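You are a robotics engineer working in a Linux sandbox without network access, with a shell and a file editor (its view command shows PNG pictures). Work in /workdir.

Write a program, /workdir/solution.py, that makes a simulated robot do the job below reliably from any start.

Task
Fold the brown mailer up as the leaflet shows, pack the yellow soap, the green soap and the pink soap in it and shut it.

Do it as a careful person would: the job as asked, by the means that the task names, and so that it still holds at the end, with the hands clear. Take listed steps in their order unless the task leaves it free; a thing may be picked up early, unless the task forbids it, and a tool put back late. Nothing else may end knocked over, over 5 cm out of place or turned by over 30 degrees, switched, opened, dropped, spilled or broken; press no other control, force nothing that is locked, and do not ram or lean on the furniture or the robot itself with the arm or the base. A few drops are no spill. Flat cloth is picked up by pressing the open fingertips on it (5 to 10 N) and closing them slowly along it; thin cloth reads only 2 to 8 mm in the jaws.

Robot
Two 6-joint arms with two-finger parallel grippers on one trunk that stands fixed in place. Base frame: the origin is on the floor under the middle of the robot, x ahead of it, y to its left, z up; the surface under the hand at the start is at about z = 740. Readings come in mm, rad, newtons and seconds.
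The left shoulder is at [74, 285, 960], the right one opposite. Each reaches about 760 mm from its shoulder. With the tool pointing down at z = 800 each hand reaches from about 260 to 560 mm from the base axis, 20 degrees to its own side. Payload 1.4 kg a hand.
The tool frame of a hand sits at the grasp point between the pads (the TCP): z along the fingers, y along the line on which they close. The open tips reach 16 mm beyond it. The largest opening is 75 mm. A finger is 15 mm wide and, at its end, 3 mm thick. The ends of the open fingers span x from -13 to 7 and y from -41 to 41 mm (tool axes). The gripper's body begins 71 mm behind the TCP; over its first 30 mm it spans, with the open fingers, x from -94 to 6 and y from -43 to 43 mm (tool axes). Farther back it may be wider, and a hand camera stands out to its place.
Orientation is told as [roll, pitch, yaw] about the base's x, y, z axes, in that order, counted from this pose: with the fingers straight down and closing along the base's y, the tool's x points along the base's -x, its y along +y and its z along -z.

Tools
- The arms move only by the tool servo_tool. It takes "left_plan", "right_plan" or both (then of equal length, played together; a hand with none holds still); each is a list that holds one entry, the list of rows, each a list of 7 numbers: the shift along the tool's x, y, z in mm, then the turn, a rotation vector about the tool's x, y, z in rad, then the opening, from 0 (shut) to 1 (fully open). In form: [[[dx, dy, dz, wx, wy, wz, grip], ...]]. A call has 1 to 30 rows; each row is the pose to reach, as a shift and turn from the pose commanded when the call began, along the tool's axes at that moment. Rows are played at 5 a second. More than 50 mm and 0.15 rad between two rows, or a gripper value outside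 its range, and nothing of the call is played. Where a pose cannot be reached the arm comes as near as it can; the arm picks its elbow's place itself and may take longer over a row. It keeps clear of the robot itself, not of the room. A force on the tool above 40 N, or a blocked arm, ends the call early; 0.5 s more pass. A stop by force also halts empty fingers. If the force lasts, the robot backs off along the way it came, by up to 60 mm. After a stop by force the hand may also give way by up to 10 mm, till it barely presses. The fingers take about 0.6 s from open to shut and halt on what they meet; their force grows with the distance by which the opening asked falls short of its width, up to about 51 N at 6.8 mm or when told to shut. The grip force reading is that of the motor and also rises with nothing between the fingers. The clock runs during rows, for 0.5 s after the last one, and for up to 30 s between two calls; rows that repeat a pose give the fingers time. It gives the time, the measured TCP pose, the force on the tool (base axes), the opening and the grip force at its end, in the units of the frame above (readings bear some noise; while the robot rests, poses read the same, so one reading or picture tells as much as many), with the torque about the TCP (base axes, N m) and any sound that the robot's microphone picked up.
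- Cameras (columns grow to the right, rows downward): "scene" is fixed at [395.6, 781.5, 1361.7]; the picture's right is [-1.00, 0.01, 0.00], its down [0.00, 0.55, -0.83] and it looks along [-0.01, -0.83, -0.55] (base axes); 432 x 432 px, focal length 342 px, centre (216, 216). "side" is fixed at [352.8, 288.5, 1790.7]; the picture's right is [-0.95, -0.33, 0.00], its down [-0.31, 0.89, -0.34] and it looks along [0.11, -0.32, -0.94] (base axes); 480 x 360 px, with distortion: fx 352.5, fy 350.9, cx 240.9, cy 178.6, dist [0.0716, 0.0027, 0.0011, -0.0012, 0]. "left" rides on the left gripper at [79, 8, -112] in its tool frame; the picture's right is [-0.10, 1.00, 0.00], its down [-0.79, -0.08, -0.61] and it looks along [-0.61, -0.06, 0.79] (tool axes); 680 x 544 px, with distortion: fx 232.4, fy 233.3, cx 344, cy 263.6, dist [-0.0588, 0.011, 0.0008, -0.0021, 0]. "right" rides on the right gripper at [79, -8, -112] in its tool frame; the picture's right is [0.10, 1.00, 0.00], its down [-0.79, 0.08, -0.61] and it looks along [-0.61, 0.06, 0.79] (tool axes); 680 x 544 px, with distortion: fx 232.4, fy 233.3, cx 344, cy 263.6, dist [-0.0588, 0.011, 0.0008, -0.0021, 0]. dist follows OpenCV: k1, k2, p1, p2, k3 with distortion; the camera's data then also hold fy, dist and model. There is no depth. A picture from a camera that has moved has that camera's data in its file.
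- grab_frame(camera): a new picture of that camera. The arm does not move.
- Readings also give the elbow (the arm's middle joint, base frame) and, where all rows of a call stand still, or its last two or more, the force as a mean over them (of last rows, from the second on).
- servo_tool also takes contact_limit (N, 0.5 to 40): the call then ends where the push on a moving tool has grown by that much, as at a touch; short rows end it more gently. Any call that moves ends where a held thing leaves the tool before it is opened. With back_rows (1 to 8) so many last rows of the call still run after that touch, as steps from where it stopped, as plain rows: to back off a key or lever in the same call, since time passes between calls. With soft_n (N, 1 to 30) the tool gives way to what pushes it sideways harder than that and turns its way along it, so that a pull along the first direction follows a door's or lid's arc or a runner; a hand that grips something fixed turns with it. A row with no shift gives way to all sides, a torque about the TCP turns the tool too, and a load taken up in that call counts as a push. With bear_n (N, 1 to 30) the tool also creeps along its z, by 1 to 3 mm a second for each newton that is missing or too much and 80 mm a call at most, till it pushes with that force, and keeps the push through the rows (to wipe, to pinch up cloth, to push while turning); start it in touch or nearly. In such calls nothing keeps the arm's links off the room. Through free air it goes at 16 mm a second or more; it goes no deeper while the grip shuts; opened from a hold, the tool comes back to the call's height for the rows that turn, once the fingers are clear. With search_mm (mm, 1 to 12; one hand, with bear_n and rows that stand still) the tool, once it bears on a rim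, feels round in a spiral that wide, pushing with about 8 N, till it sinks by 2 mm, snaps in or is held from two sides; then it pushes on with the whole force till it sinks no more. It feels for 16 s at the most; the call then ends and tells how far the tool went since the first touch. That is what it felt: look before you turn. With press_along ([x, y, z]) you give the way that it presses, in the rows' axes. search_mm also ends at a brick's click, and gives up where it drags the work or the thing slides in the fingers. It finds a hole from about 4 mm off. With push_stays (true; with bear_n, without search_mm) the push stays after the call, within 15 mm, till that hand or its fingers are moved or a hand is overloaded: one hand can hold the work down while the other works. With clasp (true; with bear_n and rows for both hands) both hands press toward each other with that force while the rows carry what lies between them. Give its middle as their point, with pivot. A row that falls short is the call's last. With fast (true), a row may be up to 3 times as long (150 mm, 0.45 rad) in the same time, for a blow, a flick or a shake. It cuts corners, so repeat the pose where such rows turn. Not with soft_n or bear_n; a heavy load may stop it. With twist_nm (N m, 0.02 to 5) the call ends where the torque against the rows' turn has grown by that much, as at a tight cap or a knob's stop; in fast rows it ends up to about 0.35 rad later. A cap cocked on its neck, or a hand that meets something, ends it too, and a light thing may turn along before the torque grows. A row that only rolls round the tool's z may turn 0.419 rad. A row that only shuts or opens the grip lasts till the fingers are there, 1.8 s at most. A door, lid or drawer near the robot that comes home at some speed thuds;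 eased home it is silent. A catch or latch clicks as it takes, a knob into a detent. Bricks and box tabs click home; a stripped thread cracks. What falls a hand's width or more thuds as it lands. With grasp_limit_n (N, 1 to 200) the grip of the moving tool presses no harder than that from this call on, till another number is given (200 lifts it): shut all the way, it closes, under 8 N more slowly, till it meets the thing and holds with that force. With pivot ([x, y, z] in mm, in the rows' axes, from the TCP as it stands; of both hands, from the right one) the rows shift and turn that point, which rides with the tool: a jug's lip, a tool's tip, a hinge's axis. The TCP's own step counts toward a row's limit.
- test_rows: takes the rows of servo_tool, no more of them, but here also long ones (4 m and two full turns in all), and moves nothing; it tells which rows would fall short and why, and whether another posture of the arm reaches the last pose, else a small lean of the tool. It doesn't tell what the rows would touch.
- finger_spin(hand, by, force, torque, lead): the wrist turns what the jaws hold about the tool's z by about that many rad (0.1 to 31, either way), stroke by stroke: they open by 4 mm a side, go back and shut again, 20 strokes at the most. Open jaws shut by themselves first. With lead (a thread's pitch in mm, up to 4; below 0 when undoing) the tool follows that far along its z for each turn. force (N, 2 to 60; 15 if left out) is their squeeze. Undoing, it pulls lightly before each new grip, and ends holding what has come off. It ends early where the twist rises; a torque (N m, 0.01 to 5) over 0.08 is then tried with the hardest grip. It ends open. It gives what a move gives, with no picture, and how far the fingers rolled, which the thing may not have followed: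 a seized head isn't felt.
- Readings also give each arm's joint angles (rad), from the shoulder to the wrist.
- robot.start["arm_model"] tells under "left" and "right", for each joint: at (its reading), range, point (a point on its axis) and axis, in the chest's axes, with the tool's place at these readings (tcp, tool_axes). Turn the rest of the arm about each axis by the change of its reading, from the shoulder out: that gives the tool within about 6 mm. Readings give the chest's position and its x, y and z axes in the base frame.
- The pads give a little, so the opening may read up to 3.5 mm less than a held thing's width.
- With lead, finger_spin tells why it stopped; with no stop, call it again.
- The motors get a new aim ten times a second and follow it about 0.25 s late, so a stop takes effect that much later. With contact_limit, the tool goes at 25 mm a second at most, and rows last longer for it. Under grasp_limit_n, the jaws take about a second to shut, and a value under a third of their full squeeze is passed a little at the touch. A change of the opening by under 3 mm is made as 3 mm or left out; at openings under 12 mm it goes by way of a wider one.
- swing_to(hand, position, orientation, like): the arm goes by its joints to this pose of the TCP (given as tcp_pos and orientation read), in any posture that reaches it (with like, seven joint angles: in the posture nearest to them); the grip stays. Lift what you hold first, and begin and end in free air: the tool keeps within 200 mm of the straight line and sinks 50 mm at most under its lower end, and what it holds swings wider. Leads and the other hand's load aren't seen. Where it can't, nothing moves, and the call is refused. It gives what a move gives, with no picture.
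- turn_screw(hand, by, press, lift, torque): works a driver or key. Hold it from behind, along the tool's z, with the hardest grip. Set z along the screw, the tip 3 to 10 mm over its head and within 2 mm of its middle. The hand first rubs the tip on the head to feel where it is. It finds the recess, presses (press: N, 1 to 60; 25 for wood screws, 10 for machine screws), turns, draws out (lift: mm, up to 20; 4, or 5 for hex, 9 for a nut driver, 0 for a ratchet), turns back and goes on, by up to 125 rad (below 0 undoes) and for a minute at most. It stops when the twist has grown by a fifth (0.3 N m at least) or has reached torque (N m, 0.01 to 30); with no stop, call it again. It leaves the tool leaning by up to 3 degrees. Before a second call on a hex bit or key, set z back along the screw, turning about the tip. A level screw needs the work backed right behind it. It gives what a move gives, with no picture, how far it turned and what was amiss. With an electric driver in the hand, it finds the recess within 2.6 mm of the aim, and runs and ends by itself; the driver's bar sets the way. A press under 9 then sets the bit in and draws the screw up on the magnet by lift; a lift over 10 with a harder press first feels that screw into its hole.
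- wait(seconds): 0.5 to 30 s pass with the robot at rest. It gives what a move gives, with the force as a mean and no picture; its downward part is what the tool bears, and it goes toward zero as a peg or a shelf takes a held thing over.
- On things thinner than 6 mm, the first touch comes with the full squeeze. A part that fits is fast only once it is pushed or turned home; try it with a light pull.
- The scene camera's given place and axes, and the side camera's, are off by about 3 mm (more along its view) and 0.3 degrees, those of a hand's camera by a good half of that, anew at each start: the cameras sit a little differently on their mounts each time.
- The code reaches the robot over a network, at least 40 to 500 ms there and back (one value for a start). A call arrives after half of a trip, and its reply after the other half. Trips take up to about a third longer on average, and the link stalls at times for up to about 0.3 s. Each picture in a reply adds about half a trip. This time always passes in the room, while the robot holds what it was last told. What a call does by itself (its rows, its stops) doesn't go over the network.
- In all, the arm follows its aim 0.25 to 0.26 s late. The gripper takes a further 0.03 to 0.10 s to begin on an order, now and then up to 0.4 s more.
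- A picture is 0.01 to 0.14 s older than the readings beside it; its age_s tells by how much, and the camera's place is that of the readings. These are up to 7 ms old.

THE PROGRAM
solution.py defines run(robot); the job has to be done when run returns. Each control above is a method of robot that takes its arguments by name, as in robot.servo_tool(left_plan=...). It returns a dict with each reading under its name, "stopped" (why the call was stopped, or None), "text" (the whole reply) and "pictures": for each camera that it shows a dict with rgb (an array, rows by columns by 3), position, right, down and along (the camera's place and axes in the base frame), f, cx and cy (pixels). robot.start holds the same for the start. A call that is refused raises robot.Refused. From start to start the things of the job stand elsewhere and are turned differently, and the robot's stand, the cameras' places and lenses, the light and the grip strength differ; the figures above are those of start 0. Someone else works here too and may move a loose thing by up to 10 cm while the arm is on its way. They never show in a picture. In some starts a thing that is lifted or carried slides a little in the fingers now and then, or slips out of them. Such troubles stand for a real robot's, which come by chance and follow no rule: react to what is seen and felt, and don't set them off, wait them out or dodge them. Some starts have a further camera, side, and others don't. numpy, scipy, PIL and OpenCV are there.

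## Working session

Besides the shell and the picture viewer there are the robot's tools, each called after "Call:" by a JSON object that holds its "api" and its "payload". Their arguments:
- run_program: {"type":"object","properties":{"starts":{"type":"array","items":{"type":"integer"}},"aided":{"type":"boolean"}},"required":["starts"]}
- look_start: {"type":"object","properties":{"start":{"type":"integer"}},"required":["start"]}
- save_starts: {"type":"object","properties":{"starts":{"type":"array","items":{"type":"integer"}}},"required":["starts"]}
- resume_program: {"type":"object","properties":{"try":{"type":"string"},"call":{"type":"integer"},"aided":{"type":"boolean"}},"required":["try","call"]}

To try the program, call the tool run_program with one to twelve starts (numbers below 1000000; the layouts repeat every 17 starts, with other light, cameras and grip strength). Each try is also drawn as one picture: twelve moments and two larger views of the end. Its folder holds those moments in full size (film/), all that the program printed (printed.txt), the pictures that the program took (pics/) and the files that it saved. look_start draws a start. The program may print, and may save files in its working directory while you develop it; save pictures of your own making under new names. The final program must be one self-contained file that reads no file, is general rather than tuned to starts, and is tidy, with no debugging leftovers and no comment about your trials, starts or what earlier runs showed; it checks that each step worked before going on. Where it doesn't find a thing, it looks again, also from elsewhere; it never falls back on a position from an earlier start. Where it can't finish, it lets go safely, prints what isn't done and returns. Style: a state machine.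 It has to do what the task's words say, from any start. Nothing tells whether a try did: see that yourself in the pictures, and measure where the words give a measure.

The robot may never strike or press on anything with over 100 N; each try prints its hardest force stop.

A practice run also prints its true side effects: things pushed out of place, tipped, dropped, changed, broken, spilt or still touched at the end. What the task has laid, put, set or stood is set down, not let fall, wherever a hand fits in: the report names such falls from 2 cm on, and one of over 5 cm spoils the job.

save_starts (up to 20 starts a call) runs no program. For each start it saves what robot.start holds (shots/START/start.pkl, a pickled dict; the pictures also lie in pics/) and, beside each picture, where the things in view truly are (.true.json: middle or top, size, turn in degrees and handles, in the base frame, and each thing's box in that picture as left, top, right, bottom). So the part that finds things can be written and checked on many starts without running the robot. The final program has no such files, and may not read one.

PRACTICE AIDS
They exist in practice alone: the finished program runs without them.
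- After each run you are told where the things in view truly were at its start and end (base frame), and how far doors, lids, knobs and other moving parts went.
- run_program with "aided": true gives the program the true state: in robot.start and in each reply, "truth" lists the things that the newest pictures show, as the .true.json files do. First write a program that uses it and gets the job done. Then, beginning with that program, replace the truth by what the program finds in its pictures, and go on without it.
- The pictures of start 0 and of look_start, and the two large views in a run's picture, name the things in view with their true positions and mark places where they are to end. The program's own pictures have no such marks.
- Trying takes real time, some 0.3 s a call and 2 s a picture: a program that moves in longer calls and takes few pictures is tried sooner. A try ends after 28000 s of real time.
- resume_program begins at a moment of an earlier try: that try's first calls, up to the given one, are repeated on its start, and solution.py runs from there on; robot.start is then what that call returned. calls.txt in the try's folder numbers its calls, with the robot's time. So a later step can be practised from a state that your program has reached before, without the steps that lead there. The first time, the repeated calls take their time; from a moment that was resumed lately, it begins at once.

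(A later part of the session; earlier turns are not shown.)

```bash
cd /workdir/dev; cat lab.py job.py exp.py; cat last.sh show.py
```

```text
from dbg import *
TIP=vec(1.5,0,18)
def tipose(p,z=(0,0,-1),x=(0,-1,0),tip=TIP):
    T=tool(p,z,x); T[:3,3]-=T[:3,:3]@tip; return T
def lean(az,tilt):
    """tool z that points down, tilted by tilt degrees toward azimuth az (box frame, 0=+X, 90=+Y)"""
    return vec(np.sin(rad(tilt))*np.cos(rad(az)),np.sin(rad(tilt))*np.sin(rad(az)),-np.cos(rad(tilt)))
class Lab(Rig):
    def __init__(s,robot):
        s.ang=np.zeros(NH); s.M=None; s.n=0; s.calls=0; s.rec=[]
        super().__init__(robot); s.fix={h:np.eye(4) for h in SIDES}; s.sag={h:np.eye(4) for h in SIDES}; s.shots=[]; s.mount={h:nominal_mount(h) for h in SIDES}
    def take(s,r):
        super().take(r); s.calls+=1
        for line in r['text'].split('\n'):
            if not line.startswith(('stops so','left_','right_','time_s','chest','taken','left joints allow','right joints allow')) or 'short' in line: log('   >',line)
        if 'truth' in r:
            T,s.ang=true_state(s.truth,s.ang)
            if T is not None: s.M=T
        return r
    def rows(s,plans,**kw):
        r=super().rows(plans,**kw)
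        if 'left_joint angles' in r:
            s.rec.append(dict(cmd=dict(s.cmd),kw=kw,moved=list(plans),**{k:v for k,v in r.items() if k not in ('truth','pictures')})); pickle.dump(s.rec,open('rec.pkl','wb'))
        return r
    def dump(s,name):
        pickle.dump((s.cmd,s.grip,s.fix,s.ang,s.M,s.mount,s.calls,s.sag),open(f'/workdir/dev/st_{name}.pkl','wb')); log('DUMP',name,'call',s.calls-1+getattr(s,'c0',0))
    def load(s,name): s.mleft=s.mright=1; s.cmd,s.grip,s.fix,s.ang,s.M,s.mount,s.calls,s.sag=pickle.load(open(f'/workdir/dev/st_{name}.pkl','rb'))
    def W(s,h,T): return [s.W(h,t) for t in T] if isinstance(T,list) else s.sagged(h,inv(s.fix[h])@s.M@T)
    def sagged(s,h,T): return pose(s.sag[h][:3,:3]@T[:3,:3],T[:3,3]+s.sag[h][:3,3])
    def settle(s,h): T=s.tcp(h); s.sag[h]=pose(s.cmd[h][:3,:3]@T[:3,:3].T,s.cmd[h][:3,3]-T[:3,3])
    def where(s,h,tip=TIP): return apply(inv(s.M)@s.fix[h]@s.tcp(h),tip)
    def hands(s): return {h:(s.tcp(h),s.width(h),s.fix[h]) for h in SIDES}
    def to(s,h,T,**k):
        G=s.W(h,T)
        for t in (G if isinstance(G,list) else [G]):
            if arm_ik(h,t)[1]<0: log('  unreachable',h,apply(inv(s.M),t[:3,3]),arm_ik(h,t))
        r=s.go(h,G,**k)
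        return r
    def view(s,name):
        c=s.snap(name)
        if name in SIDES:
            if s.width(name)>74 and not getattr(s,'m'+name,0):
                m,q=find_mount(name,c,s.width(name)); log('  mount',name,m[:3,3],round(q,2))
                if q>.6: s.mount[name]=m; setattr(s,'m'+name,1)
            c=c.placed(s.tcp(name)@s.mount[name])
        return View(c,s.hands(),name if name in SIDES else None,s.fix.get(name))
    def calib(s,h,big=False):
        v=s.view(h)
        r=fit([v],s.M,s.ang,np.zeros(6),np.zeros(NH),[[5,5,5,.06,.06,.06] if big else [3,3,3,.025,.025,.025]],(24,16,10,6,4,3) if big else (12,8,5,3))
        s.fix[h]=v.fix
        log('  calib',h,r['x'][-6:-3],deg(r['x'][-3:]),'hit',r['hit'].sum().round(),'/',r['seen'].sum())
        s.keep(v); return v
    def keep(s,v):
        imsave(f'v{s.n:02d}.png',overlay(v,s.M,s.ang,1)); s.n+=1
    def pic(s,*names):
        for n in names: s.keep(s.view(n))
    def say(s,tag,*hs):
        log(tag,' '.join(f"{h[0]}:{s.where(h)} F{s.M[:3,:3].T@s.force(h)} w{s.width(h):.1f}" for h in hs),'|',tstr(s.truth))
    def pin(s,h,p,z=(0,0,-1),x=(0,-1,0),n=8):
        s.to(h,tipose([p[0],p[1],6],z,x),grip=0)
        kw={} 
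        r=s.rows({h:[(s.cmd[h],0)]*8},bear_n=n,push_stays=True,press_along=(s.cmd[h][:3,:3].T@vec(0,0,-1)).tolist())
        s.cmd[h]=s.tcp(h)
        return r
    def ts(s): return ' '.join(x for x in tstr(s.truth).split() if not x.endswith('=0') and not x.endswith('=-0'))
    def rep(s,tag,h,tip=TIP):
        s.calib(h); log(tag,h[0],s.where(h,tip),'F',s.M[:3,:3].T@s.force(h),'w',s.width(h),s.ts())
    def park(s,h):
        sg=1 if h=='left' else -1
        s.go(h,tool([300,330*sg,960],x=(-1,0,0)),step=45)
M0=pose(rotv(EZ*rad(-105)),(371,-9,741.5))
def check(L,R,wl=0,wr=30,M=M0):
    A=arm_balls('left',M@L,wl); print('L',deg(arm_ik('left',M@L)[1]),[(round(deg(arm_ik('right',M@r)[1])),round(balls_gap(A,arm_balls('right',M@r,wr))),round(body_gap(arm_balls('right',M@r,wr)))) for r in R])
from lab import *
HAND={1:'right',-1:'left'}
def side(s,T):
    """A pose that was laid out for the right hand, mirrored for the left if s<0."""
    if isinstance(T,list): return [side(s,t) for t in T]
    return T if s>0 else np.diag([-1.,1,1,1])@T@np.diag([1.,-1,1,1])
def up(T,dz,dx=0,dy=0): return pose(None,(dx,dy,dz))@T
FWD=(0,-1,0); OUT=(1,0,0)
def pad(w): return vec(1.5,-w/2,18)       # tip of the outer finger of the right hand, camera to the front
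class Job(Lab):
    def __init__(s,robot):
        super().__init__(robot); s.data=[]; s.dry=type(robot).__name__=='Fake'
        if s.dry: robot.job=s
    def mv(s,sd,T,grip=None,step=45,turn=0.14,**k):
        return s.to(HAND[sd],side(sd,T),grip=None if grip is None else grip/75,step=step,turn=turn,**k)
    def here(s,sd):
        h=HAND[sd]; T=s.cmd[h]; S=s.sag[h]
        return side(sd,inv(s.M)@s.fix[h]@pose(S[:3,:3].T@T[:3,:3],T[:3,3]-S[:3,3]))
    def push(s,sd,T,F,tip=TIP):
        """Laid-out pose -> the pose to ask for so that the tool pushes with F there."""
        m=vec(sd,1,1)
        return side(sd,inv(s.M)@leaning(HAND[sd],s.M@side(sd,T),s.M[:3,:3]@(m*F),vec(1,sd,1)*tip))
    def real(s,sd): return side(sd,inv(s.M)@s.fix[HAND[sd]]@s.tcp(HAND[sd]))
    def expect(s,**k):
        if s.dry:
            for n,v in k.items(): s.ang[[IDX[m] for m in ([n] if n in IDX else [n+'L',n+'R'])]]=rad(v)
    def note(s,tag):
        if s.dry: s.robot.tag=tag
        else: log(f"== {tag} t={s.last['time_s']:.0f} call={s.calls-1}")
    def look(s,sd,tag='',big=False,tip=TIP,free=False):
        if s.dry: return
        h=HAND[sd]
        if free: s.settle(h)
        v=s.view(h); before=s.fix[h].copy()
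        r=fit([v],s.M,s.ang,np.zeros(6),np.zeros(NH),[[5,5,5,.06,.06,.06] if big else [3,3,3,.025,.025,.025]],(24,16,10,6,4,3) if big else (12,8,5,3))
        s.fix[h]=v.fix; s.keep(v)
        pickle.dump(dict(h=h,cam=v.cam,hands=s.hands(),before=before,M=s.M,ang=s.ang,truth=s.truth,tag=tag),open(f'd{s.n-1:02d}.pkl','wb'))
        log(f'v{s.n-1:02d}',tag,h[0],apply(s.real(sd),tip),'F',s.M[:3,:3].T@s.force(h),f'w{s.width(h):.0f}',f"hit{r['hit'].sum()/max(1,r['seen'].sum()):.2f}",'d',np.linalg.norm(r['x'][-6:-3]).round(1),*(['sag',s.sag[h][:3,3]] if free else []),s.ts())
    def stay(s,t):
        if not s.dry: s.wait(t)
    # ---- holding
    def pinpose(s,x,y,tilt=30): return tipose([x,y,1.5],lean(180,tilt),OUT,vec(5,0,17))
    def pin(s,sd,x,y,w=60,depth=11,tilt=30,via=[]):
        T=s.pinpose(x,y,tilt)
        s.mv(sd,via+[up(T,14)],grip=w)
        s.mv(sd,up(T,-depth),step=9)
    def unpin(s,sd,dz=16): return [up(s.real(sd),dz)]
    def drag(s,sd,goal):
        """The hand is pinning lightly: slide the blank to goal."""
        h=HAND[sd]; want=goal@inv(s.M)@s.fix[h]@s.tcp(h); want=inv(s.fix[h])@want
        press=s.cmd[h][2,3]-s.tcp(h)[2,3]
        s.go(h,up(want,press),step=20,turn=0.08)
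        if s.dry: s.M=goal
    # ---- walls
    def pry(s,sd,y,hinge_x=95,L=48.2,to=54,name=None):
        P=lambda x,z: tipose([x,y,z],lean(180,10),FWD,pad(30))
        x0=hinge_x+L
        s.mv(sd,P(x0+5,25),grip=30); s.look(sd,'pry',tip=pad(30))
        s.mv(sd,[P(x0+4,4),P(x0+4,-4),P(x0-15,-4)],step=7)
        s.mv(sd,[P(hinge_x+(L-16)*np.cos(rad(a)),(L-3.5)*np.sin(rad(a))-1) for a in np.arange(0,to+1,4.5)],step=8)
        s.look(sd,'pried',tip=pad(30))
        s.mv(sd,up(s.real(sd),8,22))
    def rod(s,e,a,x,r=45,off=0,tilt=56,az=180):
        p=apply(hinge((0,e*51.5,0),e*EX,rad(a)),(x,e*(51.5+r),-off))
        return tipose(p,lean(az,tilt),FWD)
    def overfold(s,sd,e,to=146,via=[]):
        w='back' if e>0 else 'front'; s.note(w+' over')
        R=lambda a,x,r=45,off=6: s.rod(e,a,x,r=r,off=off,az=180 if e>0 else np.interp(a,[50,130],[180,150]))
        s.mv(sd,via+[R(28,170,34)],grip=0); s.look(sd,'rod')
        s.mv(sd,[R(28,110,34),R(33,84,34),R(55,80,36),R(75,78,40)]+[R(a,76) for a in np.linspace(95,to,5)],step=14)
        s.expect(**{w:to}); s.look(sd,w+' over'); s.stay(5)
        s.mv(sd,[R(a,76) for a in np.arange(to,74,-15)]+[R(72,180,off=10)],step=25); s.expect(**{w:88}); s.look(sd,w+' set')
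    def start(s):
        s.note('start')
        s.rows({h:s.path(h,tool([300,sg*300,940]),step=45) for h,sg in (('left',1),('right',-1))})
        s.mv(-1,up(s.pinpose(0,0),90)); s.look(-1,'first',True)
        s.pin(-1,0,0,75,5)
        s.drag(-1,pose(rotv(EZ*rad(-90)),(s.M[0,3]-5,10,741.5))); s.look(-1,'dragged',True)
    def back1(s):
        s.note('back1')
        s.pin(-1,60,70,via=s.unpin(-1)); s.look(-1,'pinned')
        s.mv(1,tipose([150,72,90],x=FWD)); s.look(1,'first',True)
        s.pry(1,72); s.expect(bearR=20)
        s.pin(-1,70,-15,50,via=s.unpin(-1),tilt=35)
    def lift(s,sd,e):
        w='back' if e>0 else 'front'; ear=w[0]+'earR'; s.note(w+' lift')
        R=lambda *a,**k: s.rod(e,*a,r=30 if e>0 else 40,**k)
        s.mv(sd,[up(R(0,165),25)],grip=0); s.look(sd,'rod')
        s.mv(sd,[R(0,155,off=-2),R(0,104,off=-2)],step=12); s.expect(**{ear:35})
        s.mv(sd,[R(a,x,off=o) for a,x,o in ((12,98,0),(25,88,3),(40,80,5),(55,78,7),(70,78,8),(85,78,8))],step=12)
        s.expect(**{w:80,ear:15}); s.look(sd,w+' up'); s.stay(2)
        s.mv(sd,[R(85,170,off=12)]); s.expect(**{w:43}); s.look(sd,w+' set')
    def outward(s):
        s.note('outward')
        if s.M[0,3]<350:
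            s.mv(-1,up(s.here(-1),6))
            s.drag(-1,pose(rotv(EZ*rad(-90)),(358,10,741.5))); s.look(-1,'dragged',True)
    def front1(s):
        s.note('front1')
        s.pin(-1,60,-70,via=s.unpin(-1))
        s.mv(1,[tipose([175,0,50],lean(180,30),FWD)])
        s.pry(1,-72); s.expect(fearR=20)
        s.pin(-1,70,10,50,via=s.unpin(-1),tilt=35)
    def walls2(s):
        s.note('walls2')
        s.pin(-1,200,0,75,via=s.unpin(-1,25),depth=13); s.look(-1,'pin2')
        s.overfold(1,1,via=[s.rod(1,0,195,r=-60,off=-35),s.rod(1,28,195,34)]); s.overfold(1,-1,via=[s.rod(1,40,195),s.rod(-1,28,195,34)])
    # ---- two hands
    def both(s,fn,grip=None,step=45,turn=0.14,hands=(1,-1),hold=0,**k):
        G={}
        for sd in hands:
            T=fn(sd) if callable(fn) else fn
            G[HAND[sd]]=s.W(HAND[sd],side(sd,T if isinstance(T,list) else [T]))
        return s.both_w(G,grip,step,turn,hold,**k)
    def both_w(s,G,grip=None,step=45,turn=0.14,hold=0,**k):
        plans={h:[] for h in G}; A={h:s.cmd[h] for h in G}; g0={h:s.grip[h] for h in G}
        for i in range(len(next(iter(G.values())))):
            n=max(1,*[int(np.ceil(max(gap(A[h],G[h][i])[0]/step,gap(A[h],G[h][i])[1]/turn)-1e-6)) for h in G])
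            for h in G:
                if arm_ik(h,G[h][i])[1]<0: log('  unreachable',h,i,G[h][i][:3,3])
                if isinstance(grip,list): gs=np.linspace(g0[h],grip[i]/75,n+1)[1:]; g0[h]=gs[-1]
                else: gs=[s.grip[h] if grip is None else grip/75]*n
                plans[h]+=[(between(A[h],G[h][i],(j+1)/n),gs[j]) for j in range(n)]; A[h]=G[h][i]
        return s.rows({h:p+[p[-1]]*hold for h,p in plans.items()},**k)
    def looks(s,*a,**k):
        for sd in (1,-1): s.look(sd,*a,**k)
from ops import *
def body(s):
    s.mv(-1,tipose([230,-20,170],lean(180,15),FWD)); shut(s,1,-7,58)
def run(robot):
    s=Job(robot); s.load('o'); body(s)
#!/bin/bash
d=$(ls -d /workdir/runs/* | tail -1); echo $d; cat $d/log.txt; tail -n 12 $d/printed.txt
import sys; sys.path.insert(0,'/workdir')
from tools import *
a=sys.argv[1:]
d=sorted(glob.glob('/workdir/runs/*'))[-1]
if a and a[0].startswith('r'): d=glob.glob(f'/workdir/runs/{a.pop(0)[1:]}*')[0]
fs=sorted(glob.glob(d+'/v*.png'))
if a: fs=[fs[int(i)] for i in a]
ims=[load(f) for f in fs]
ims=[i[:400,40:640] if i.shape[0]==544 else (i[16:416] if i.shape[0]==432 else i) for i in ims]
for f,i in zip(fs,ims): cv2.putText(i,f[-7:-4],(4,16),0,.6,(255,255,0),2)
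save('/workdir/tmp/m.png',montage(ims,min(3,len(ims))))
```

```bash
cd /workdir/dev; cat ops.py
```

```text
from job import *
c,n=lambda a:np.cos(rad(a)),lambda a:np.sin(rad(a))
def pin(s,sd,x,y,w,tilt=30,lift=True,f=20):
    T=s.pinpose(x,y,tilt)
    s.mv(sd,(s.unpin(sd,22) if lift else [])+[up(T,12)],grip=w); s.look(sd,'near',True,free=True)
    s.mv(sd,[up(T,0),between(up(T,-f/2),s.push(sd,T,vec(0,0,-f)),.5)],step=9); s.look(sd,'pinned')
def drag(s,goal,first=False):
    s.note('drag')
    turn=logr(goal[:3,:3]@s.M[:3,:3].T)[2]
    u=rotv(-EZ*0)@EX
    P=lambda z,f=0: (lambda sd: s.push(sd,tipose([110,20,z],lean(180,8),FWD),vec(0,0,-f)))
    if first:
        s.both(P(110),grip=75); s.looks('first',True,free=True)
    s.both(P(18),grip=0); s.looks('low',free=True)
    s.both(lambda sd:[P(1.5)(sd),P(-1,4)(sd)],step=8)
    M0=s.M.copy(); G={}
    for sd in (1,-1):
        G[HAND[sd]]=[]
        for t in (.25,.5,.75,1):
            s.M=between(M0,goal,t); G[HAND[sd]].append(s.W(HAND[sd],side(sd,P(-1,4)(sd))))
        G[HAND[sd]]+=[s.W(HAND[sd],side(sd,P(z)(sd))) for z in (-1,0.5,2,3.5,5,7,30)]
    s.M=goal if s.dry else M0
    s.both_w(G,step=12,turn=.06); s.looks('dragged',True,free=True)

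def tips(s,y,tip,pts):
    """pts: x, z, tilt, force x, force z"""
    return lambda sd:[s.push(sd,tipose([x,y,z],lean(180,t),FWD,tip),vec(F[0],0,F[1]) if F else np.zeros(3),tip) for x,z,t,*F in pts]

def pry(s,sd,y,x0,L,rise=30):
    tip=pad(30); X=x0+L; k=dict(hands=(sd,))
    s.both(tips(s,y,tip,[(X+7,70,10),(X+7,16,10)]),grip=30,**k); s.look(sd,'pry',tip=tip,free=True)
    s.both(tips(s,y,tip,[(X+6,3,10),(X+6,-1,10,0,-3),(X,-1,10,-5,-3)]+[(x0+np.sqrt(L*L-z*z),z-2,10,-5,0) for z in np.arange(4,rise+1,4)]+[(X+8,rise,10),(X+8,14,20)]),step=7,**k)
    s.look(sd,'pried',tip=tip,free=True)
def ear(s,sd,e,over=163):
    y=e*76; name=('bear' if e>0 else 'fear')+('R' if sd>0 else 'L'); s.note(name); tip=pad(30); k=dict(hands=(sd,))
    pry(s,sd,y,95,48.2,36); s.expect(**{name:20})
    A=lambda a: (95+48*c(a)-9*n(20),48*n(a)-9*c(20),20,-2*n(a)-1,1)
    E=lambda a,l,f: (95+l*c(a)+1.5*n(a),l*n(a)-1.5*c(a),np.interp(a,[90,150],[20,10]),-f*n(a),f*c(a))
    s.both(tips(s,y,tip,[(148,2,20)]+[A(a) for a in np.arange(13,71,8)]),step=10,**k); s.look(sd,'69',tip=tip)
    s.both(tips(s,y,tip,[E(78,37,2),E(88,36,2.5),E(100,36,2.5),E(115,36,3),E(130,36,3),E(145,36,4),E(over,36,4)]),step=12,**k); s.look(sd,'over',tip=tip)
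    s.stay(5); s.both(tips(s,y,tip,[(62,30,10),(75,70,10)]),**k); s.expect(**{name:95}); s.look(sd,'off',tip=tip,free=True)
def pin2(s,sd,x,y,tilt=10,f=16,z=70,F=(0,0)):
    T=tipose([x,y,1.5],lean(180,tilt),FWD)
    s.mv(sd,[up(T,z)],grip=0); s.mv(sd,up(T,12)); s.look(sd,'near',True,free=True)
    s.mv(sd,[up(T,0),s.push(sd,up(T,-1),vec(*F,-f))],step=6); s.look(sd,'pinned')
def away(s,sd,z=70,x=60):
    T=s.real(sd); s.mv(sd,[up(T,10),up(T,z),up(T,z,x)])
def ears(s,e):
    pin2(s,-1,55,e*76); ear(s,1,e,152)
    pin2(s,1,55,e*76); away(s,-1,70,20)
    ear(s,-1,e,152); away(s,1,65,10)
def G(e,a,tilt,l,r,back=0,dz=0,x=95):
    p=apply(hinge((0,e*51.5,0),e*EX,rad(a)),(x,e*(51.5+r),l))
    return up(tipose(p-back*lean(90,tilt),lean(90,tilt),FWD),dz)
def carry(s,poses,Ms,**k):
    M0=s.M; W={'left':[],'right':[]}
    for T,M in zip(poses,Ms):
        s.M=M
        for sd in (1,-1): W[HAND[sd]].append(s.W(HAND[sd],side(sd,T)))
    if not s.dry: s.M=M0
    s.both_w(W,**k)
def backwall(s,xc=405):
    s.note('backwall'); g1=lambda a,**k: G(1,a,a-5,14,22,**k); g2=lambda a,**k: G(1,a,a-50,28,16,**k)
    s.both(g1(0,back=50),grip=36); s.looks('above',free=True)
    s.both(g1(0),step=15); s.both(g1(0),grip=0); s.looks('gripped')
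    s.both([g1(a,dz=-1) for a in np.linspace(5,50,10)],step=10,turn=.09); s.expect(back=50); s.looks('50'); s.pic('scene')
    for sd in (1,-1):
        s.mv(sd,g1(50),grip=24); s.mv(sd,[G(1,50,25,24,18),g2(50)]); s.look(sd,'regrip',free=True); s.mv(sd,g2(50),grip=0)
    goal=pose(rotv(EZ*rad(-90)),(xc,0,741.5))
    carry(s,[g2(50,dz=4),g2(50,dz=4),g2(50)],[s.M,goal,goal],step=15); s.looks('carried')
    s.both([g2(a,dz=-1) for a in np.linspace(55,97,8)],step=10,turn=.09); s.expect(back=95); s.looks('97'); s.pic('scene'); s.stay(4)
    s.both([g2(a) for a in (85,72,58)]); s.expect(back=58); s.both(g2(58),grip=30); s.both(g2(58,back=45)); s.looks('free',free=True); s.pic('scene')
def flap(s,sd,front,along,pts,u=0,w=30,inner=False,pin=None):
    """pts: distance out, z, tilt, force out, force z; for the pad of the outer finger"""
    o,x=(-EY,EX) if front else (EX,-EY)
    tip=vec(1.5+min(u,10)*.4,(w/2 if front else -w/2)*(-1 if inner else 1),17.5); out=[]
    for d,z,t,*F in pts:
        z0=-EZ*c(t)-o*n(t); p=o*d+np.abs(x)*along
        T=tipose(p+z*EZ,z0*c(u)-x*n(u),x,tip)
        aim=o if pin is None else (p-pin)/((p-pin)@o)
        out.append(s.push(sd,T,aim*F[0]+EZ*F[1],tip) if F else T)
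    s.tip=tip
    return out
def pin3(s,sd,T,f=22,z=80):
    s.mv(sd,[up(T,z)],grip=0); s.mv(sd,up(T,12)); s.look(sd,'near',True,free=True)
    s.mv(sd,[up(T,0),s.push(sd,up(T,-1),vec(0,0,-f))],step=6); s.look(sd,'pinned')
def frontwall(s,sd=1):
    s.note('frontwall'); pin=vec(-30,20,0)
    s.mv(sd,tipose([150,-120,100],x=OUT))
    pin3(s,-sd,tipose([32,20,1.5],(-n(24),n(3),-c(24)),(-c(121),-n(121),0)),28)
    X,u=28,0
    go=lambda pts,pin=None,**k: s.mv(sd,flap(s,sd,True,X,pts,u,pin=pin),**k); L=64; x0=51.5
    go([(122,70,10),(122,16,10)],grip=30); s.look(sd,'pry',True,tip=s.tip,free=True)
    say=lambda k: s.dry or log(k,apply(s.here(sd),s.tip),apply(s.real(sd),s.tip),s.M[:3,:3].T@s.force(HAND[sd]))
    go([(120,3,10),(120,-4,10)],step=7,hold=2); say('down')
    go([(108,-3,10),(96,-1,10),(95,1,10)],step=6,hold=1); say('in')
    go([(95,z,10) for z in (2.5,4,6)]); say('lift')
    go([(x0+np.sqrt(L*L-(z-8)**2)-20,z,10) for z in np.arange(9,30,4)],step=11); say('more')
    go([(x0+np.sqrt(L*L-(z-8)**2)-20,z,10) for z in np.arange(33,50,4)],step=11); s.look(sd,'up',tip=s.tip)
    go([(124,52,10),(124,14,20)])
    s.expect(front=15); s.look(sd,'pried',tip=s.tip,free=True)
    if not s.dry and s.ang[IDX['front']]<.1: raise SystemExit
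    X,u=48,20
    A=lambda a: (x0+L*c(a)-9*n(20),L*n(a)-9*c(20),20,-4*n(a)-1,1)
    E=lambda a,l,f: (x0+l*c(a)+1.5*n(a),l*n(a)-1.5*c(a),np.interp(a,[90,150],[20,10]),-f*n(a),f*c(a))
    go([(121,14,20),(120,2,20)]+[A(a) for a in np.arange(10,71,8)],step=10); s.expect(front=70); s.look(sd,'66',tip=s.tip)
    go([E(78,53,4),E(88,52,4.5),E(100,52,5),E(115,52,5.5)],step=12); s.look(sd,'115',tip=s.tip)
    go([E(130,52,6),E(143,52,7),E(152,52,7)],step=12); s.expect(front=152); s.look(sd,'over',tip=s.tip)
    s.stay(5); go([E(135,52,3),E(115,52,2),E(95,52,0),(66,55,20),(70,90,10)],step=20); s.expect(front=91); s.look(sd,'off',tip=s.tip,free=True)
def earpose(a,z=44,l=36):
    d=vec(c(a),n(a),0)
    return tipose(vec(95,-51.5,z)+l*d,(0,0,-1),-d)
def frontear(s,sd,over=152):
    name='fear'+('R' if sd>0 else 'L'); s.note(name)
    s.mv(sd,[up(earpose(20),45)],grip=50); s.look(sd,'above',free=True)
    s.mv(sd,earpose(20),step=15); s.mv(sd,earpose(20),grip=0); s.expect(**{name:20}); s.look(sd,'gripped')
    s.mv(sd,[earpose(a) for a in np.linspace(30,over,13)],turn=.12); s.expect(**{name:over}); s.look(sd,'over'); s.stay(5)
    s.mv(sd,[earpose(a) for a in np.linspace(over,91,6)]); s.expect(**{name:91}); s.mv(sd,earpose(91),grip=24); s.mv(sd,up(earpose(91),45)); s.look(sd,'off',free=True)
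def pinch(s,sd,front,along,d,w,t,f,z=1.5):
    """Inner fingertip at distance d out, opening w, tilt t (+: tips lean inward), pressing f."""
    return flap(s,sd,front,along,[(d,z,t,0,-f)],w=w,inner=True)[0]
def pinchpry(s,sd,front,along,x0,L,to,name,f=25,sq=9,hold=0,t0=4,w0=74,z0=70):
    d=x0+L+3.5-w0; w=L+x0-d
    P=lambda *a,**k: pinch(s,sd,front,along,*a,**k)
    s.mv(sd,[P(d,w0,t0,0,z0),P(d,w0,t0,0,14)],grip=w0,grasp_limit_n=200); s.look(sd,'near',True,tip=s.tip,free=True)
    s.mv(sd,[P(d,w0,t0,0,2),P(d,w0,t0,f,0)],step=7)
    s.mv(sd,P(d+1,w,t0,f,0),grip=0,grasp_limit_n=sq); log('  w',s.width(HAND[sd]))
    s.mv(sd,[P(d+1,w,t0-a,f,0) for a in np.linspace(0,to,6)[1:]],turn=.149); s.expect(**{name:to}); s.look(sd,'turned',tip=s.tip)
    if hold: s.stay(hold)
    s.mv(sd,P(d+1,w,t0-to,f/2,0),grip=75,grasp_limit_n=200); s.expect(**{name:to*.45}); s.mv(sd,[P(d+1,w,t0-to,0,20),P(d,74,0,0,60)]); s.look(sd,'off',tip=s.tip,free=True)
def wallgrip(s,sd,a,X=76,u=15,f=10):
    P=lambda a,back=0: tipose(vec(X,-51.5-(36+back)*c(a),(36+back)*n(a))+back*vec(n(u),0,0),c(u)*vec(0,c(a),-n(a))-n(u)*EX,OUT)
    s.mv(sd,[P(90,75),P(a,42)],grip=40); s.look(sd,'above',True,free=True)
    s.mv(sd,P(a),step=15); s.mv(sd,P(a),grip=0); s.mv(sd,s.push(sd,P(91),vec(0,0,-f))); s.expect(front=91); s.look(sd,'held')
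def letgo(s,sd,w=30,d=50):
    T=s.real(sd); s.mv(sd,T,grip=w); s.mv(sd,T@pose(None,(0,0,-d)))
def pushear(s,sd,over=156):
    name='fear'+('R' if sd>0 else 'L'); s.note(name)
    def P(a,f=0,z=38,l=33):
        d,m=vec(c(a),n(a),0),vec(-n(a),c(a),0)
        corner=vec(-5.5,np.interp(a,[60,110],[14,-5.3]),0)
        return s.push(sd,tipose(vec(95,-51.5,z)+l*d-1.5*m-corner,x=FWD),m*f)
    s.mv(sd,[P(-40,z=95),P(-40,z=72)],grip=0); s.look(sd,'above',True,free=True)
    s.mv(sd,[P(-40)]+[P(a,np.interp(a,[-20,150],[0,5])) for a in np.arange(-20,91,15)],step=14); s.expect(**{name:85}); s.look(sd,'85')
    s.mv(sd,[P(a,np.interp(a,[-20,150],[0,5])) for a in np.linspace(100,over,5)],step=14); s.expect(**{name:over}); s.look(sd,'over'); s.stay(5)
    s.mv(sd,[P(125,2),P(95),P(75),P(75,z=85)],step=20); s.expect(**{name:91}); s.look(sd,'off',free=True)
def holdback(s,sd,a0):
    s.note('holdback'); g=lambda a,**k: G(1,a,a-42,17,36,**k)
    s.mv(sd,[G(1,a0,15,17,36,back=60),G(1,a0,6,17,36,back=36)],grip=34); s.look(sd,'above',True,free=True)
    s.mv(sd,g(a0),step=15); s.mv(sd,g(a0),grip=0); s.look(sd,'gripped')
    s.mv(sd,[g(a,dz=-1) for a in np.linspace(a0+5,94,8)],turn=.1); s.expect(back=91); s.look(sd,'held')
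def rod(p,t,v=28,Y=-8,w=0):
    """Tip of the inner finger at p=(X,z); tips lean inward by t and backward by v."""
    Rm=rotv(EY*rad(t))@rotv(EX*rad(v))
    return tipose([p[0],Y,p[1]],Rm@-EZ,Rm@-EY,vec(1.5,w/2,17))
def chain(h1,h2,h3,l):
    a,b,d=h1,h1+h2,h1+h2+h3
    return vec(98.3+63*c(a)+6.8*c(b)+l*c(d)+2.5*n(d),63*n(a)+6.8*n(b)+l*n(d)-2.5*c(d))
def roll(s,sd):
    k='R' if sd>0 else 'L'; s.note('roll'+k); ex=lambda *h: s.expect(**dict(zip(('outer'+k,'top'+k,'inner'+k),h)))
    if sd>0: setback(s,-sd,82)
    s.mv(sd,[rod((250,90),40,10),rod((250,45),40,10)],grip=0); s.look(sd,'beside',True,free=True)
    hold=s.here(-sd); M=s.M; s.mv(-sd,hinge((98.3,0,-1.5),EY,rad(14))@hold,turn=.08); s.pic(HAND[sd]); s.M=M
    s.mv(sd,[rod((245,22),40,10),rod((205,18),40,10)],step=20); ex(14,5,5)
    s.pic(HAND[sd]); s.M=M; s.mv(-sd,s.push(-sd,hold,vec(0,0,-8)),turn=.08); s.look(-sd,'down'); s.look(sd,'under')
    go=lambda rows,**k: s.both([rod(p,t,v,w=w) for p,t,v,w in rows],grip=[r[3] for r in rows],hands=(sd,),step=14,**k)
    go([(chain(h,h*.2,h*.2,40),t,v,w) for h,t,v,w in ((20,40,15,0),(32,35,22,0),(45,30,28,30),(60,25,28,60))]); ex(60,10,10); s.look(sd,'60',free=True)
    go([(chain(*h,42),25,28,66) for h in ((73,14,16),(82,18,30))],contact_limit=14); ex(80,18,30); s.look(sd,'80')
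    go([(chain(*h,40),t,28,w) for *h,t,w in ((88,22,45,27,64),(90,25,62,27,60))],contact_limit=14); ex(85,25,70); s.look(sd,'flat',free=True)
    if sd>0: setback(s,-sd,91)
    go([((56,53),16,28,52),((58,40),8,28,46)],contact_limit=18); ex(90,35,95); s.look(sd,'half')
    go([((62,26),3,28,40),((70,18),0,28,32)],contact_limit=18); ex(90,50,105); s.look(sd,'down')
    go([((80,14),0,28,22),((87,13),0,28,14)],contact_limit=18); ex(90,70,105); s.look(sd,'nearly')
    s.mv(sd,rod((90,15),0,w=10),grip=0,hold=3,grasp_limit_n=8); ex(90,90,90); s.look(sd,'squeezed'); click(s,sd)
def click(s,sd):
    T=s.here(sd); s.mv(sd,[T,up(T,-10)],step=4,grip=0,grasp_limit_n=8,hold=1); s.look(sd,'clicked')
    s.mv(sd,up(T,-3),grasp_limit_n=200,hold=2); s.look(sd,'holds')
def setback(s,sd,a):
    s.mv(sd,hinge((0,51.5,0),EX,rad(a)-s.ang[IDX['back']])@s.here(sd),turn=.06); s.expect(back=a); s.look(sd,'back')
def lidf(phi,back=90): return hinge((0,51.5,0),EX,rad(back-90))@pose(rotv(EX*rad(phi)),(0,51.5,63.3))
def tuckgrip(phi,tau,k,x=45,l=22,back=0):
    z=-vec(n(k),0,c(k))
    return lidf(phi)@pose(rotv(EX*rad(tau)),(0,0,99.3))@tipose(vec(x,0,l)-back*z,z,(c(k),0,-n(k)))
def corner(phi,w,l=32,m=35,r=58,out=15,rel=0,off=0):
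    """Both fingertips round a wing's hinge: pose and opening."""
    a=vec(86.5+l*c(w)+1.5*n(w),-l*n(w)+1.5*c(w)+off,r); b=vec(86.5-m,1.5+off,r)
    y=unit(b-a); z=vec(-n(out),-n(rel),-c(out)); z=unit(z-(z@y)*y*0); x=unit(np.cross(y,z))
    T=tipose((a+b)/2,z,x,vec(6.5,0,16))
    return lidf(phi)@T,np.linalg.norm((b-a)-((b-a)@z)*z)
def lidgrip(phi,k=62,x=72,r=52,back=0):
    z=-vec(n(k),0,c(k))
    return lidf(phi)@tipose(vec(x,0,r)-back*z,z,(c(k),0,-n(k)))
def ridge(p,w,k=30,t=0,x=10,phi=0,F=None):
    """Front fingertip at p=(forward, up) from the lid's hinge, the other one w behind it."""
    Rm=rotv(EX*rad(t))@rotv(EY*rad(k))
    return lidf(phi)@tipose(vec(x,-p[0],p[1]),Rm@-EZ,Rm@EX,vec(5,w/2,17))
def tuckfold(s,sd=1,phi=38):
    s.note('tuckfold')
    s.mv(-sd,[lidgrip(0,back=90),lidgrip(0,back=62)],grip=36); s.look(-sd,'beside',True,free=True)
    s.mv(-sd,lidgrip(0),step=20); s.mv(-sd,lidgrip(0),grip=0)
    s.mv(-sd,[up(lidgrip(a),-2) for a in np.linspace(0,phi,6)]); s.expect(lid=phi); s.look(-sd,'lid held')
    R=lambda p,w,t: ridge(p,w,k=20,t=t,phi=phi)
    s.mv(sd,[up(R((-25,146),60,-phi),30,60),R((-25,146),60,-phi)],grip=60); s.look(sd,'above',True,free=True)
    def P(a,t,f,l=46,w=66):
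        return s.push(sd,R((l*n(a)-2*c(a),99.3+l*c(a)+2*n(a)),w,t),f*vec(0,-c(a+phi),-n(a+phi)))
    s.mv(sd,[P(a,-phi,2+a/20) for a in (-10,5,20,35,50,65)],grip=66,step=14); s.expect(tuck=65); s.look(sd,'65')
    s.mv(sd,[P(a,t,7) for a,t in ((80,-33),(95,-27),(110,-20))],step=14); s.expect(tuck=110); s.look(sd,'110')
    s.both([R((w-4,r),w,t) for w,r,t in ((52,74,-12),(40,66,-5))],grip=[52,40],hands=(sd,),step=14); s.expect(tuck=130); s.look(sd,'straddle')
    s.both([R((w-1.5,62),w,0) for w in (30,20,12)],grip=[30,20,12],hands=(sd,)); s.expect(tuck=165); s.look(sd,'pinched'); s.stay(4)
    s.both([R((35,66),45,-5),R((55,85),70,-15),R((55,130),70,-25)],grip=[45,70,70],hands=(sd,)); s.expect(tuck=97); s.look(sd,'off',free=True); s.pic('scene')
    s.mv(sd,tipose([150,20,200],lean(180,25),FWD))
    s.mv(-sd,[up(lidgrip(a),-1) for a in np.linspace(phi,-12,7)]); s.expect(lid=-12); s.look(-sd,'back')
    s.mv(-sd,lidgrip(0)); s.expect(lid=0); letgo(s,-sd,30,85); s.look(-sd,'off',free=True)
def soapgrip(t=27,off=-8,lean_=0,z=0):
    """In the soap's frame (x across, y along and away, origin under its middle)."""
    Rm=rotv(EY*rad(lean_))@rotv(EX*rad(t))
    return tipose([0,off-5,2+z],Rm@-EZ,Rm@-EY,vec(6.5,0,16.5))
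def soap(s,sd,name,x,ln):
    s.note(name); h=HAND[sd]
    t=dict(centre={'y':(337,270),'g':(333,-352),'p':(510,-338)}[name[0]],yaw={'y':-115,'g':-125,'p':-106}[name[0]])
    S=inv(s.M)@pose(rotv(EZ*rad(t['yaw'])),(*t['centre'][:2],740))
    G=lambda z: side(sd,S@soapgrip(z=z))
    s.mv(sd,[up(G(130),0,0,30),G(45)],grip=72,grasp_limit_n=12); s.dry or s.settle(h); s.pic(h)
    s.mv(sd,G(0),step=15); s.mv(sd,G(0),grip=0,hold=2); s.mv(sd,G(100)); s.dry or log('w',s.width(h),s.force(h))
    P=lambda z: pose(None,(x,4,1.5+abs(ln)*.35))@soapgrip(lean_=ln,z=z)
    s.mv(sd,[up(P(100),0,0,-25),up(P(72),0,0,-6)]); s.look(sd,'over',True,free=True)
    s.mv(sd,[P(30),P(-3)],step=15,contact_limit=8); s.look(sd,'down'); s.mv(sd,s.here(sd),grip=50); s.mv(sd,[P(30),up(P(70),0,0,-8),up(P(110),0,0,-25)]); s.look(sd,'up',free=True)
    s.mv(sd,rod((190,130),15,10),grasp_limit_n=200)
    s.dry or log({k:(apply(inv(s.M),v['centre']),v['yaw'],v['tilt']) for k,v in s.truth.items() if 'soap' in k})
def holdside(s,sd,Y=-8):
    s.mv(sd,[rod((78,110),0,28,Y=-35,w=34),rod((78,76),0,28,Y=-22,w=34)],grip=34); s.look(sd,'above',True,free=True)
    s.mv(sd,rod((78,36),0,28,Y=Y,w=34),step=20); s.mv(sd,rod((78,34),0,28,Y=Y,w=34),grip=0); s.look(sd,'holds')
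def tuckturn(s,sd=1,k=50):
    s.note('tuckturn')
    s.mv(sd,[tuckgrip(0,10,k,back=110),tuckgrip(0,0,k,back=62)],grip=40); s.look(sd,'beside',True,free=True)
    s.mv(sd,tuckgrip(0,0,k),step=20); s.mv(sd,tuckgrip(0,0,k),grip=0); s.look(sd,'gripped')
    s.mv(sd,[tuckgrip(-a*.27,a,k) for a in np.linspace(0,115,12)[1:]],step=25); s.expect(lid=-31,tuck=115); s.look(sd,'turned'); s.stay(4)
    s.mv(sd,[tuckgrip(p,a,k) for p,a in ((-22,95),(-12,75),(-5,66))]); s.expect(lid=-5,tuck=66); letgo(s,sd,30,70); s.look(sd,'off',free=True); s.pic('scene')
def shove(s,sd,goal):
    T=s.here(sd); M=s.M; G=[]
    for a,z in ((0,2),(1,2),(1,-2)): s.M=between(M,goal,a); G.append(s.W(HAND[sd],side(sd,up(T,z))))
    if not s.dry: s.M=M
    s.go(HAND[sd],G,step=20,turn=.08); s.look(sd,'moved')
def wings(s,phi0,to=52):
    s.note('wings')
    def go(rows,**k):
        C=[corner(p,w,**q) for p,w,q in rows]
        return s.both([T for T,o in C],grip=[o for T,o in C],**k)
    go([(phi0,0,dict(r=150,off=-20,rel=-20,m=5)),(phi0,0,dict(r=125,off=14,rel=-15,m=20)),(phi0,0,dict(r=105,off=18,rel=-8))]); s.looks('behind',True,free=True)
    go([(phi0,0,dict(off=16))],step=20); s.looks('low',free=True)
    M=s.M
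    go([(phi0,w,{}) for w in (0,20,40,60,80,100,108)],step=12); s.expect(wing=100); s.looks('folded'); s.pic('scene'); s.M=M
    go([(p,108,{}) for p in np.linspace(phi0,30,5)[1:]],step=12); s.expect(lid=30); s.looks('30'); s.M=M
    go([(p,100,dict(rel=(p-30)*.5)) for p in np.linspace(30,to,4)[1:]],step=12); s.expect(lid=to,wing=90); s.looks('down'); s.pic('scene')
    go([(to,75,dict(rel=10,off=4)),(to,75,dict(rel=10,off=25,r=90))],step=20); s.expect(lid=35);  s.both(tipose([150,0,170],lean(180,15),FWD)); s.looks('off',free=True); s.pic('scene')
def roof(phi,tau,t,l=33,k=15,x=0,wmax=72):
    """Front fingertip on the tuck, the other one on the lid: pose and opening."""
    A=apply(lidf(phi)@pose(rotv(EX*rad(tau)),(0,0,99.3)),(x,1.5,l)); u=vec(0,c(t),n(t)); N=vec(0,c(phi),n(phi))
    w=(1.5-(A-vec(0,51.5,63.3))@N)/(u@N)
    w=wmax if (A+w*u-vec(0,51.5,63.3))@vec(0,-n(phi),c(phi))>99.3 else min(w,wmax)
    Rm=rotv(EX*rad(t))@rotv(EY*rad(k))
    return tipose(A,Rm@-EZ,Rm@EX,vec(5,w/2,17)),w
def lidpress(phi,r,t,w,k=15,x=0,dz=0):
    Rm=rotv(EX*rad(t))@rotv(EY*rad(k))
    return up(tipose(apply(lidf(phi),(x,1.5,r)),Rm@-EZ,Rm@EX,vec(5,-w/2,17)),dz),w
def shut(s,sd,phi,tau):
    s.note('shut'); go=lambda C,**k: s.both([T for T,o in C],grip=[o for T,o in C],hands=(sd,),**k)
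    T,o=roof(phi,tau,15,l=42,wmax=50); go([(up(T,40,60,-20),50),(up(T,22),50)]); s.look(sd,'above',True,free=True); M=s.M
    go([roof(phi,tau,15,l=42,wmax=50),roof(5,78,15,l=40,wmax=60),roof(15,95,15,l=38)],step=12); s.expect(lid=15,tuck=95); s.look(sd,'15'); s.M=M
    go([roof(25,110,18,l=36),roof(35,120,20,l=34),roof(45,122,20)],step=12); s.expect(lid=45,tuck=122); s.look(sd,'45'); s.pic('scene'); s.M=M
    go([roof(55,120,20),roof(65,114,20,l=30)],step=10,contact_limit=14); s.expect(lid=65,tuck=114); s.look(sd,'65'); s.pic('scene')
    go([lidpress(68,50,18,70),lidpress(75,60,15,65),lidpress(85,70,12,60),lidpress(90,75,10,60,dz=-8)],step=10,contact_limit=20,hold=2); s.expect(lid=90,tuck=90); s.look(sd,'90')
    go([lidpress(90,75,10,60,dz=40),lidpress(90,75,10,60,dz=90)]); s.look(sd,'off',free=True); s.stay(10); s.look(sd,'later'); s.pic('scene')
def winggrip(w,k=55,d=24,r=56,back=0,phi=0):
    z=-vec(n(k),0,c(k))
    return lidf(phi)@pose(rotv(EZ*rad(-w)),(86.5,0,0))@tipose(vec(d,0,r)-back*z,z,(c(k),0,-n(k)))
```

```bash
cd /workdir/dev; cat dbg.py plan.py dry.py t5.py t11.py ../tools.py; ls ../runs | tail -15; ls *.pkl; ls ../start0/pics
```

```text
from track import *
from PIL import Image
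import pickle
TN={'front wall':'front','back wall':'back','lid':'lid','tuck flap':'tuck'}
for s,k in (('left','L'),('right','R')):
    for a,b in (('front ear','fear'),('back ear','bear'),('lid wing','wing'),('outer wall','outer'),('wall top','top'),('inner wall','inner')): TN[s+' '+a]=b+k
def log(*a):
    with open('log.txt','a') as f: print(*a,file=f)
np.set_printoptions(precision=1,suppress=True,linewidth=200)
def true_state(truth,ang=None):
    ang=np.zeros(NH) if ang is None else ang.copy()
    for n,t in truth.items():
        if n in TN: ang[IDX[TN[n]]]=rad(t['now'])
    m=truth.get('brown mailer')
    T=None if m is None else pose(rotv(EZ*rad(m['yaw'])),m['centre'][:2]+[741.5 if m["centre"][2]<743 else m["centre"][2]])
    return T,ang
def tstr(truth):
    m=truth.get('brown mailer')
    return (f"box({m['centre'][0]:.0f},{m['centre'][1]:.0f},{m['centre'][2]:.0f},{m['yaw']:.0f}) tilt={m['tilt']} " if m else '')+' '.join(f"{TN[n]}={t['now']:.0f}" for n,t in sorted(truth.items(),key=lambda a:IDX.get(TN.get(a[0]),0)) if n in TN)
def astr(ang): return ' '.join(f'{n}={deg(a):.0f}' for n,a in zip(NAMES[1:],ang[1:]))
def overlay(v,T,ang,z=2):
    im=cv2.resize((255*(v.cam.rgb/255.)**.8).astype(np.uint8),None,fx=z,fy=z,interpolation=cv2.INTER_CUBIC)
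    e=find_edges(v,frames(T,ang),3)
    if e is not None:
        good=(e['w']*(np.abs(e['off'])<=1.5)).max(1)
        for p,g,s in zip(e['uv'],good,e['seen']):
            if s: cv2.circle(im,tuple(np.round((p+.5)*z-.5).astype(int).tolist()),1,(0,255,0) if g>0.3 else (255,0,0),-1)
    return im
def imsave(p,i): Image.fromarray(i).save(p)
from lab import *
import functools
def _grid():
    g=np.stack(np.meshgrid(np.arange(-240,240,3.),np.arange(-120,276,3.)),-1).reshape(-1,2); g=np.c_[g,np.zeros(len(g))]
    k=panel_at(g); ok=k!=255
    return np.vstack([g[ok],RIM_P]),np.r_[k[ok],RIM_PANEL]
GP,GK=_grid()
@functools.lru_cache(200)
def planes(w): return [np.unique(ConvexHull(p).equations.round(4),axis=0) for p in hand_parts(w)[:-1]+[np.array([(a,b,c) for a in (-20,75) for b in (-7,7) for c in (-126,-112)],float)]]
def angs(**k):
    a=np.zeros(NH)
    for n,v in k.items():
        for m in ([n] if n in IDX else [n+'L',n+'R']): a[IDX[m]]=rad(v)
    return a
def card_points(ang):
    F=frames(np.eye(4),ang); G=F[GK]
    return np.einsum('nij,nj->ni',G[:,:3,:3],GP)+G[:,:3,3]
def gaps(h,T,w,ang,M,tipfree=0):
    """clearance per panel of hand+arm at box-frame pose T; table; plate; joint margin"""
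    P=card_points(ang); Q=apply(inv(T),P); w=round(w)
    d=np.min([(Q@e[:,:3].T+e[:,3]).max(1) for e in planes(w)[(1 if tipfree else 0):4]+planes(w)[(5 if tipfree else 4):]],0)
    B=arm_balls(h,M@T,w); q,m=arm_ik(h,M@T)
    low=min(apply(T,p)[:,2].min() for i,p in enumerate(hand_parts(w)[:-1]) if i not in (0,4))+1.5
    if B is not None:
        b=B[[1,15,16,17,18,19,20,21]].copy(); b[:,:3]=apply(inv(M),b[:,:3])
        d=np.minimum(d,(np.linalg.norm(P[:,None]-b[:,:3],axis=2)-b[:,3]).min(1))
        low=min(low,(b[:,2]-b[:,3]).min()+1.5)
    per=np.full(NH,999.); np.minimum.at(per,GK,d-1.5)
    return dict(per=per,low=low,body=body_gap(B),margin=deg(m),B=B,q=q)
def tell(tag,h,T,w,ang,Ms,other=None,lim=12):
    rs=[gaps(h,T,w,ang,M) for M in Ms]
    per=np.min([r['per'] for r in rs],0)
    o='' if other is None else ' other '+str([round(balls_gap(r['B'],arm_balls('left' if h=='right' else 'right',M@other[0],other[1]))) for r,M in zip(rs,Ms)])
    print(tag,'marg',[round(r['margin']) for r in rs],'plate',round(min(r['body'] for r in rs)),'low',round(min(r['low'] for r in rs)),o,' '.join(f'{n}:{v:.0f}' for n,v in zip(NAMES,per) if v<lim))
def BM(x,y,yaw=-90): return pose(rotv(EZ*rad(yaw)),(x,y,741.5))
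def draw(ang,hands,eye=(250,-450,420),at=(0,0,60),f=800,size=(520,420),M=None):
    eye=vec(*eye); al=unit(vec(*at)-eye); r=unit(np.cross(al,EZ)); c=Cam(dict(position=eye,right=r,down=np.cross(al,r),along=al,f=f,cx=size[0]/2,cy=size[1]/2))
    img=np.full((size[1],size[0],3),(90,130,170),np.uint8); zb=np.full(img.shape[:2],1e9)
    uu,vv=np.meshgrid(np.arange(size[0]),np.arange(size[1])); D=np.stack([(uu-c.c[0])/f,(vv-c.c[1])/f,np.ones(uu.shape)],-1)@c.R.T
    def poly(P,col):
        n=np.cross(P[1]-P[0],P[2]-P[0]); 
        if np.linalg.norm(n)<1e-6: return
        n=unit(n); m=np.zeros(zb.shape,np.uint8); cv2.fillPoly(m,[c.project(P).round().astype(np.int32)],1); k=m>0
        z=((P[0]-eye)@n)/(D[k]@n+1e-9); ok=z<zb[k]; idx=tuple(a[ok] for a in np.nonzero(k))
        zb[idx]=z[ok]; img[idx]=np.array(col)*(0.55+0.45*abs(n@unit((.3,-.5,.8))))
    for G,p in zip(frames(np.eye(4),ang),POLY): poly(apply(G,p),(235,185,130))
    for T,w in hands:
        for p in hand_parts(w):
            for s in ConvexHull(p).simplices: poly(apply(T,p[s]),(110,110,115))
    return img
def show(ims,cols=3):
    import sys; sys.path.insert(0,'/workdir'); import tools; tools.save('/workdir/tmp/m.png',tools.montage(ims,min(cols,len(ims))))
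from plan import *
import dbg,lab,job,collections
class Fake:
    dry=True
    class Refused(Exception): pass
    def __init__(s,M):
        s.T={'left':tool([273,30,985]),'right':tool([338,-204,953])}; s.w={h:75 for h in SIDES}; s.M=M; s.t=0; s.tag=''; s.rep=collections.OrderedDict(); s.start=s.reply(); s.frames=[]; s.n=0
    def reply(s):
        r=dict(text='',stopped=None,time_s=s.t)
        for h in SIDES: r.update({h+'_tcp_pos':s.T[h][:3,3],h+'_orientation':to_rpy(s.T[h][:3,:3]),h+'_gripper_width':s.w[h],h+'_wrist_force':np.zeros(3),h+'_grip_force':0})
        return r
    def wait(s,seconds): s.t+=seconds; return s.reply()
    def servo_tool(s,left_plan=None,right_plan=None,**k):
        P={h:p[0] for h,p in (('left',left_plan),('right',right_plan)) if p}; T0=dict(s.T); n=len(next(iter(P.values()))); s.n+=1
        worst={}
        for i in range(n):
            for h,p in P.items(): s.T[h]=T0[h]@pose(rotv(p[i][3:6]),p[i][:3]); s.w[h]=p[i][6]*75
            if i%2 and i<n-1: continue
            M=s.job.M
            for h in P:
                r=gaps(h,inv(M)@s.T[h],s.w[h],s.job.ang,M,tipfree=1); o='left' if h=='right' else 'right'
                vals=dict(marg=r['margin'],plate=r['body'],low=r['low'],other=balls_gap(r['B'],arm_balls(o,s.T[o],s.w[o])),**dict(zip(NAMES,r['per'])))
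                for k_,v in vals.items(): worst[k_]=min(worst.get(k_,999),v)
        s.rep[(s.n,s.tag,''.join(h[0] for h in P))]=worst; s.t+=n*.2+.7
        s.frames.append((s.n,s.job.ang.copy(),[(inv(s.job.M)@s.T[h],s.w[h]) for h in SIDES]))
        return s.reply()
def dry(fn,Ms,lim=4,only=None):
    lab.log=job.log=lambda *a:None
    reps=[]
    for M in Ms:
        f=Fake(M); g=job.Job(f); g.M=M; fn(g); reps.append(f.rep)
    for key in reps[0]:
        if only and key[1] not in only: continue
        out=[]
        for k in reps[0][key]:
            v=[r[key][k] for r in reps if key in r]
            if min(v)<(8 if k in('marg','plate','low','other') else lim): out.append(f"{k}:{[round(x) for x in v] if k in ('marg','plate','other') else round(min(v))}")
        if out: print(*key,' '.join(out))
    print('time',f.t,'calls',f.n)
    return f
from dry import *
import exp,sys
def fn(g):
    g.pic=g.dump=lambda *a:None
    if len(sys.argv)>1:
        g.load(sys.argv[1]); g.fix={h:np.eye(4) for h in SIDES}; g.sag={h:np.eye(4) for h in SIDES}; g.robot.T=dict(g.cmd); g.robot.w={h:g.grip[h]*75 for h in SIDES}
    exp.body(g)
dry(fn,[BM(371,-9,-105)])
from plan import *
from ops import *
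Ms=[BM(411,0),BM(390,0),BM(411,40),BM(411,-40)]
box=dict(front=90,back=90,fear=90,bear=90,outer=90,top=90,inner=90)
for v,Y in ((28,-8),(45,-8),(55,-2)):
    H=rod((90,36),0,v,Y=Y,w=9)
    tell(f'HOLD {v}','right',H,9,angs(wingR=87,tuck=100,**box),Ms,lim=10)
    for k in (35,45,55):
        for w in (0,100,125,150):
            tell(f' k{k} {w}','right',winggrip(w,k),3,angs(wingR=w,**box),Ms,(side(-1,H),9),lim=8)
import json,glob,pickle,numpy as np,cv2
from PIL import Image
def montage(imgs,cols,scale=1.0):
    h=max(i.shape[0] for i in imgs);w=max(i.shape[1] for i in imgs)
    rows=(len(imgs)+cols-1)//cols
    M=np.zeros((rows*h,cols*w,3),np.uint8)
    for k,i in enumerate(imgs):
        M[(k//cols)*h:(k//cols)*h+i.shape[0],(k%cols)*w:(k%cols)*w+i.shape[1]]=i[...,:3]
    if scale!=1: M=cv2.resize(M,None,fx=scale,fy=scale,interpolation=cv2.INTER_AREA if scale<1 else cv2.INTER_CUBIC)
    return M
def save(p,i): Image.fromarray(i).save(p)
def load(p): return np.array(Image.open(p).convert('RGB'))
def start(s): return pickle.load(open(f'/workdir/shots/{s}/start.pkl','rb'))
def truth(s):
    T={}
    for f in glob.glob(f'/workdir/shots/{s}/pics/*.true.json'):
        for t in json.load(open(f))['things']: T[t['name']]=t
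    return T
054_start0
055_start0
056_start0
057_start0
058_start0
059_start0
060_start0
061_start0
062_start0
063_start0
064_start0
065_start0
066_start0
067_start0
068_start0
clear.pkl
st_a.pkl
st_b.pkl
st_c.pkl
st_d.pkl
st_e.pkl
st_f.pkl
st_g.pkl
st_h.pkl
st_i.pkl
st_j.pkl
st_k.pkl
st_l.pkl
st_m.pkl
st_n.pkl
st_o.pkl
st_p.pkl
st_t.pkl
000_left.json
000_left.png
000_right.json
000_right.png
000_scene.json
000_scene.png
000_side.json
000_side.png
```

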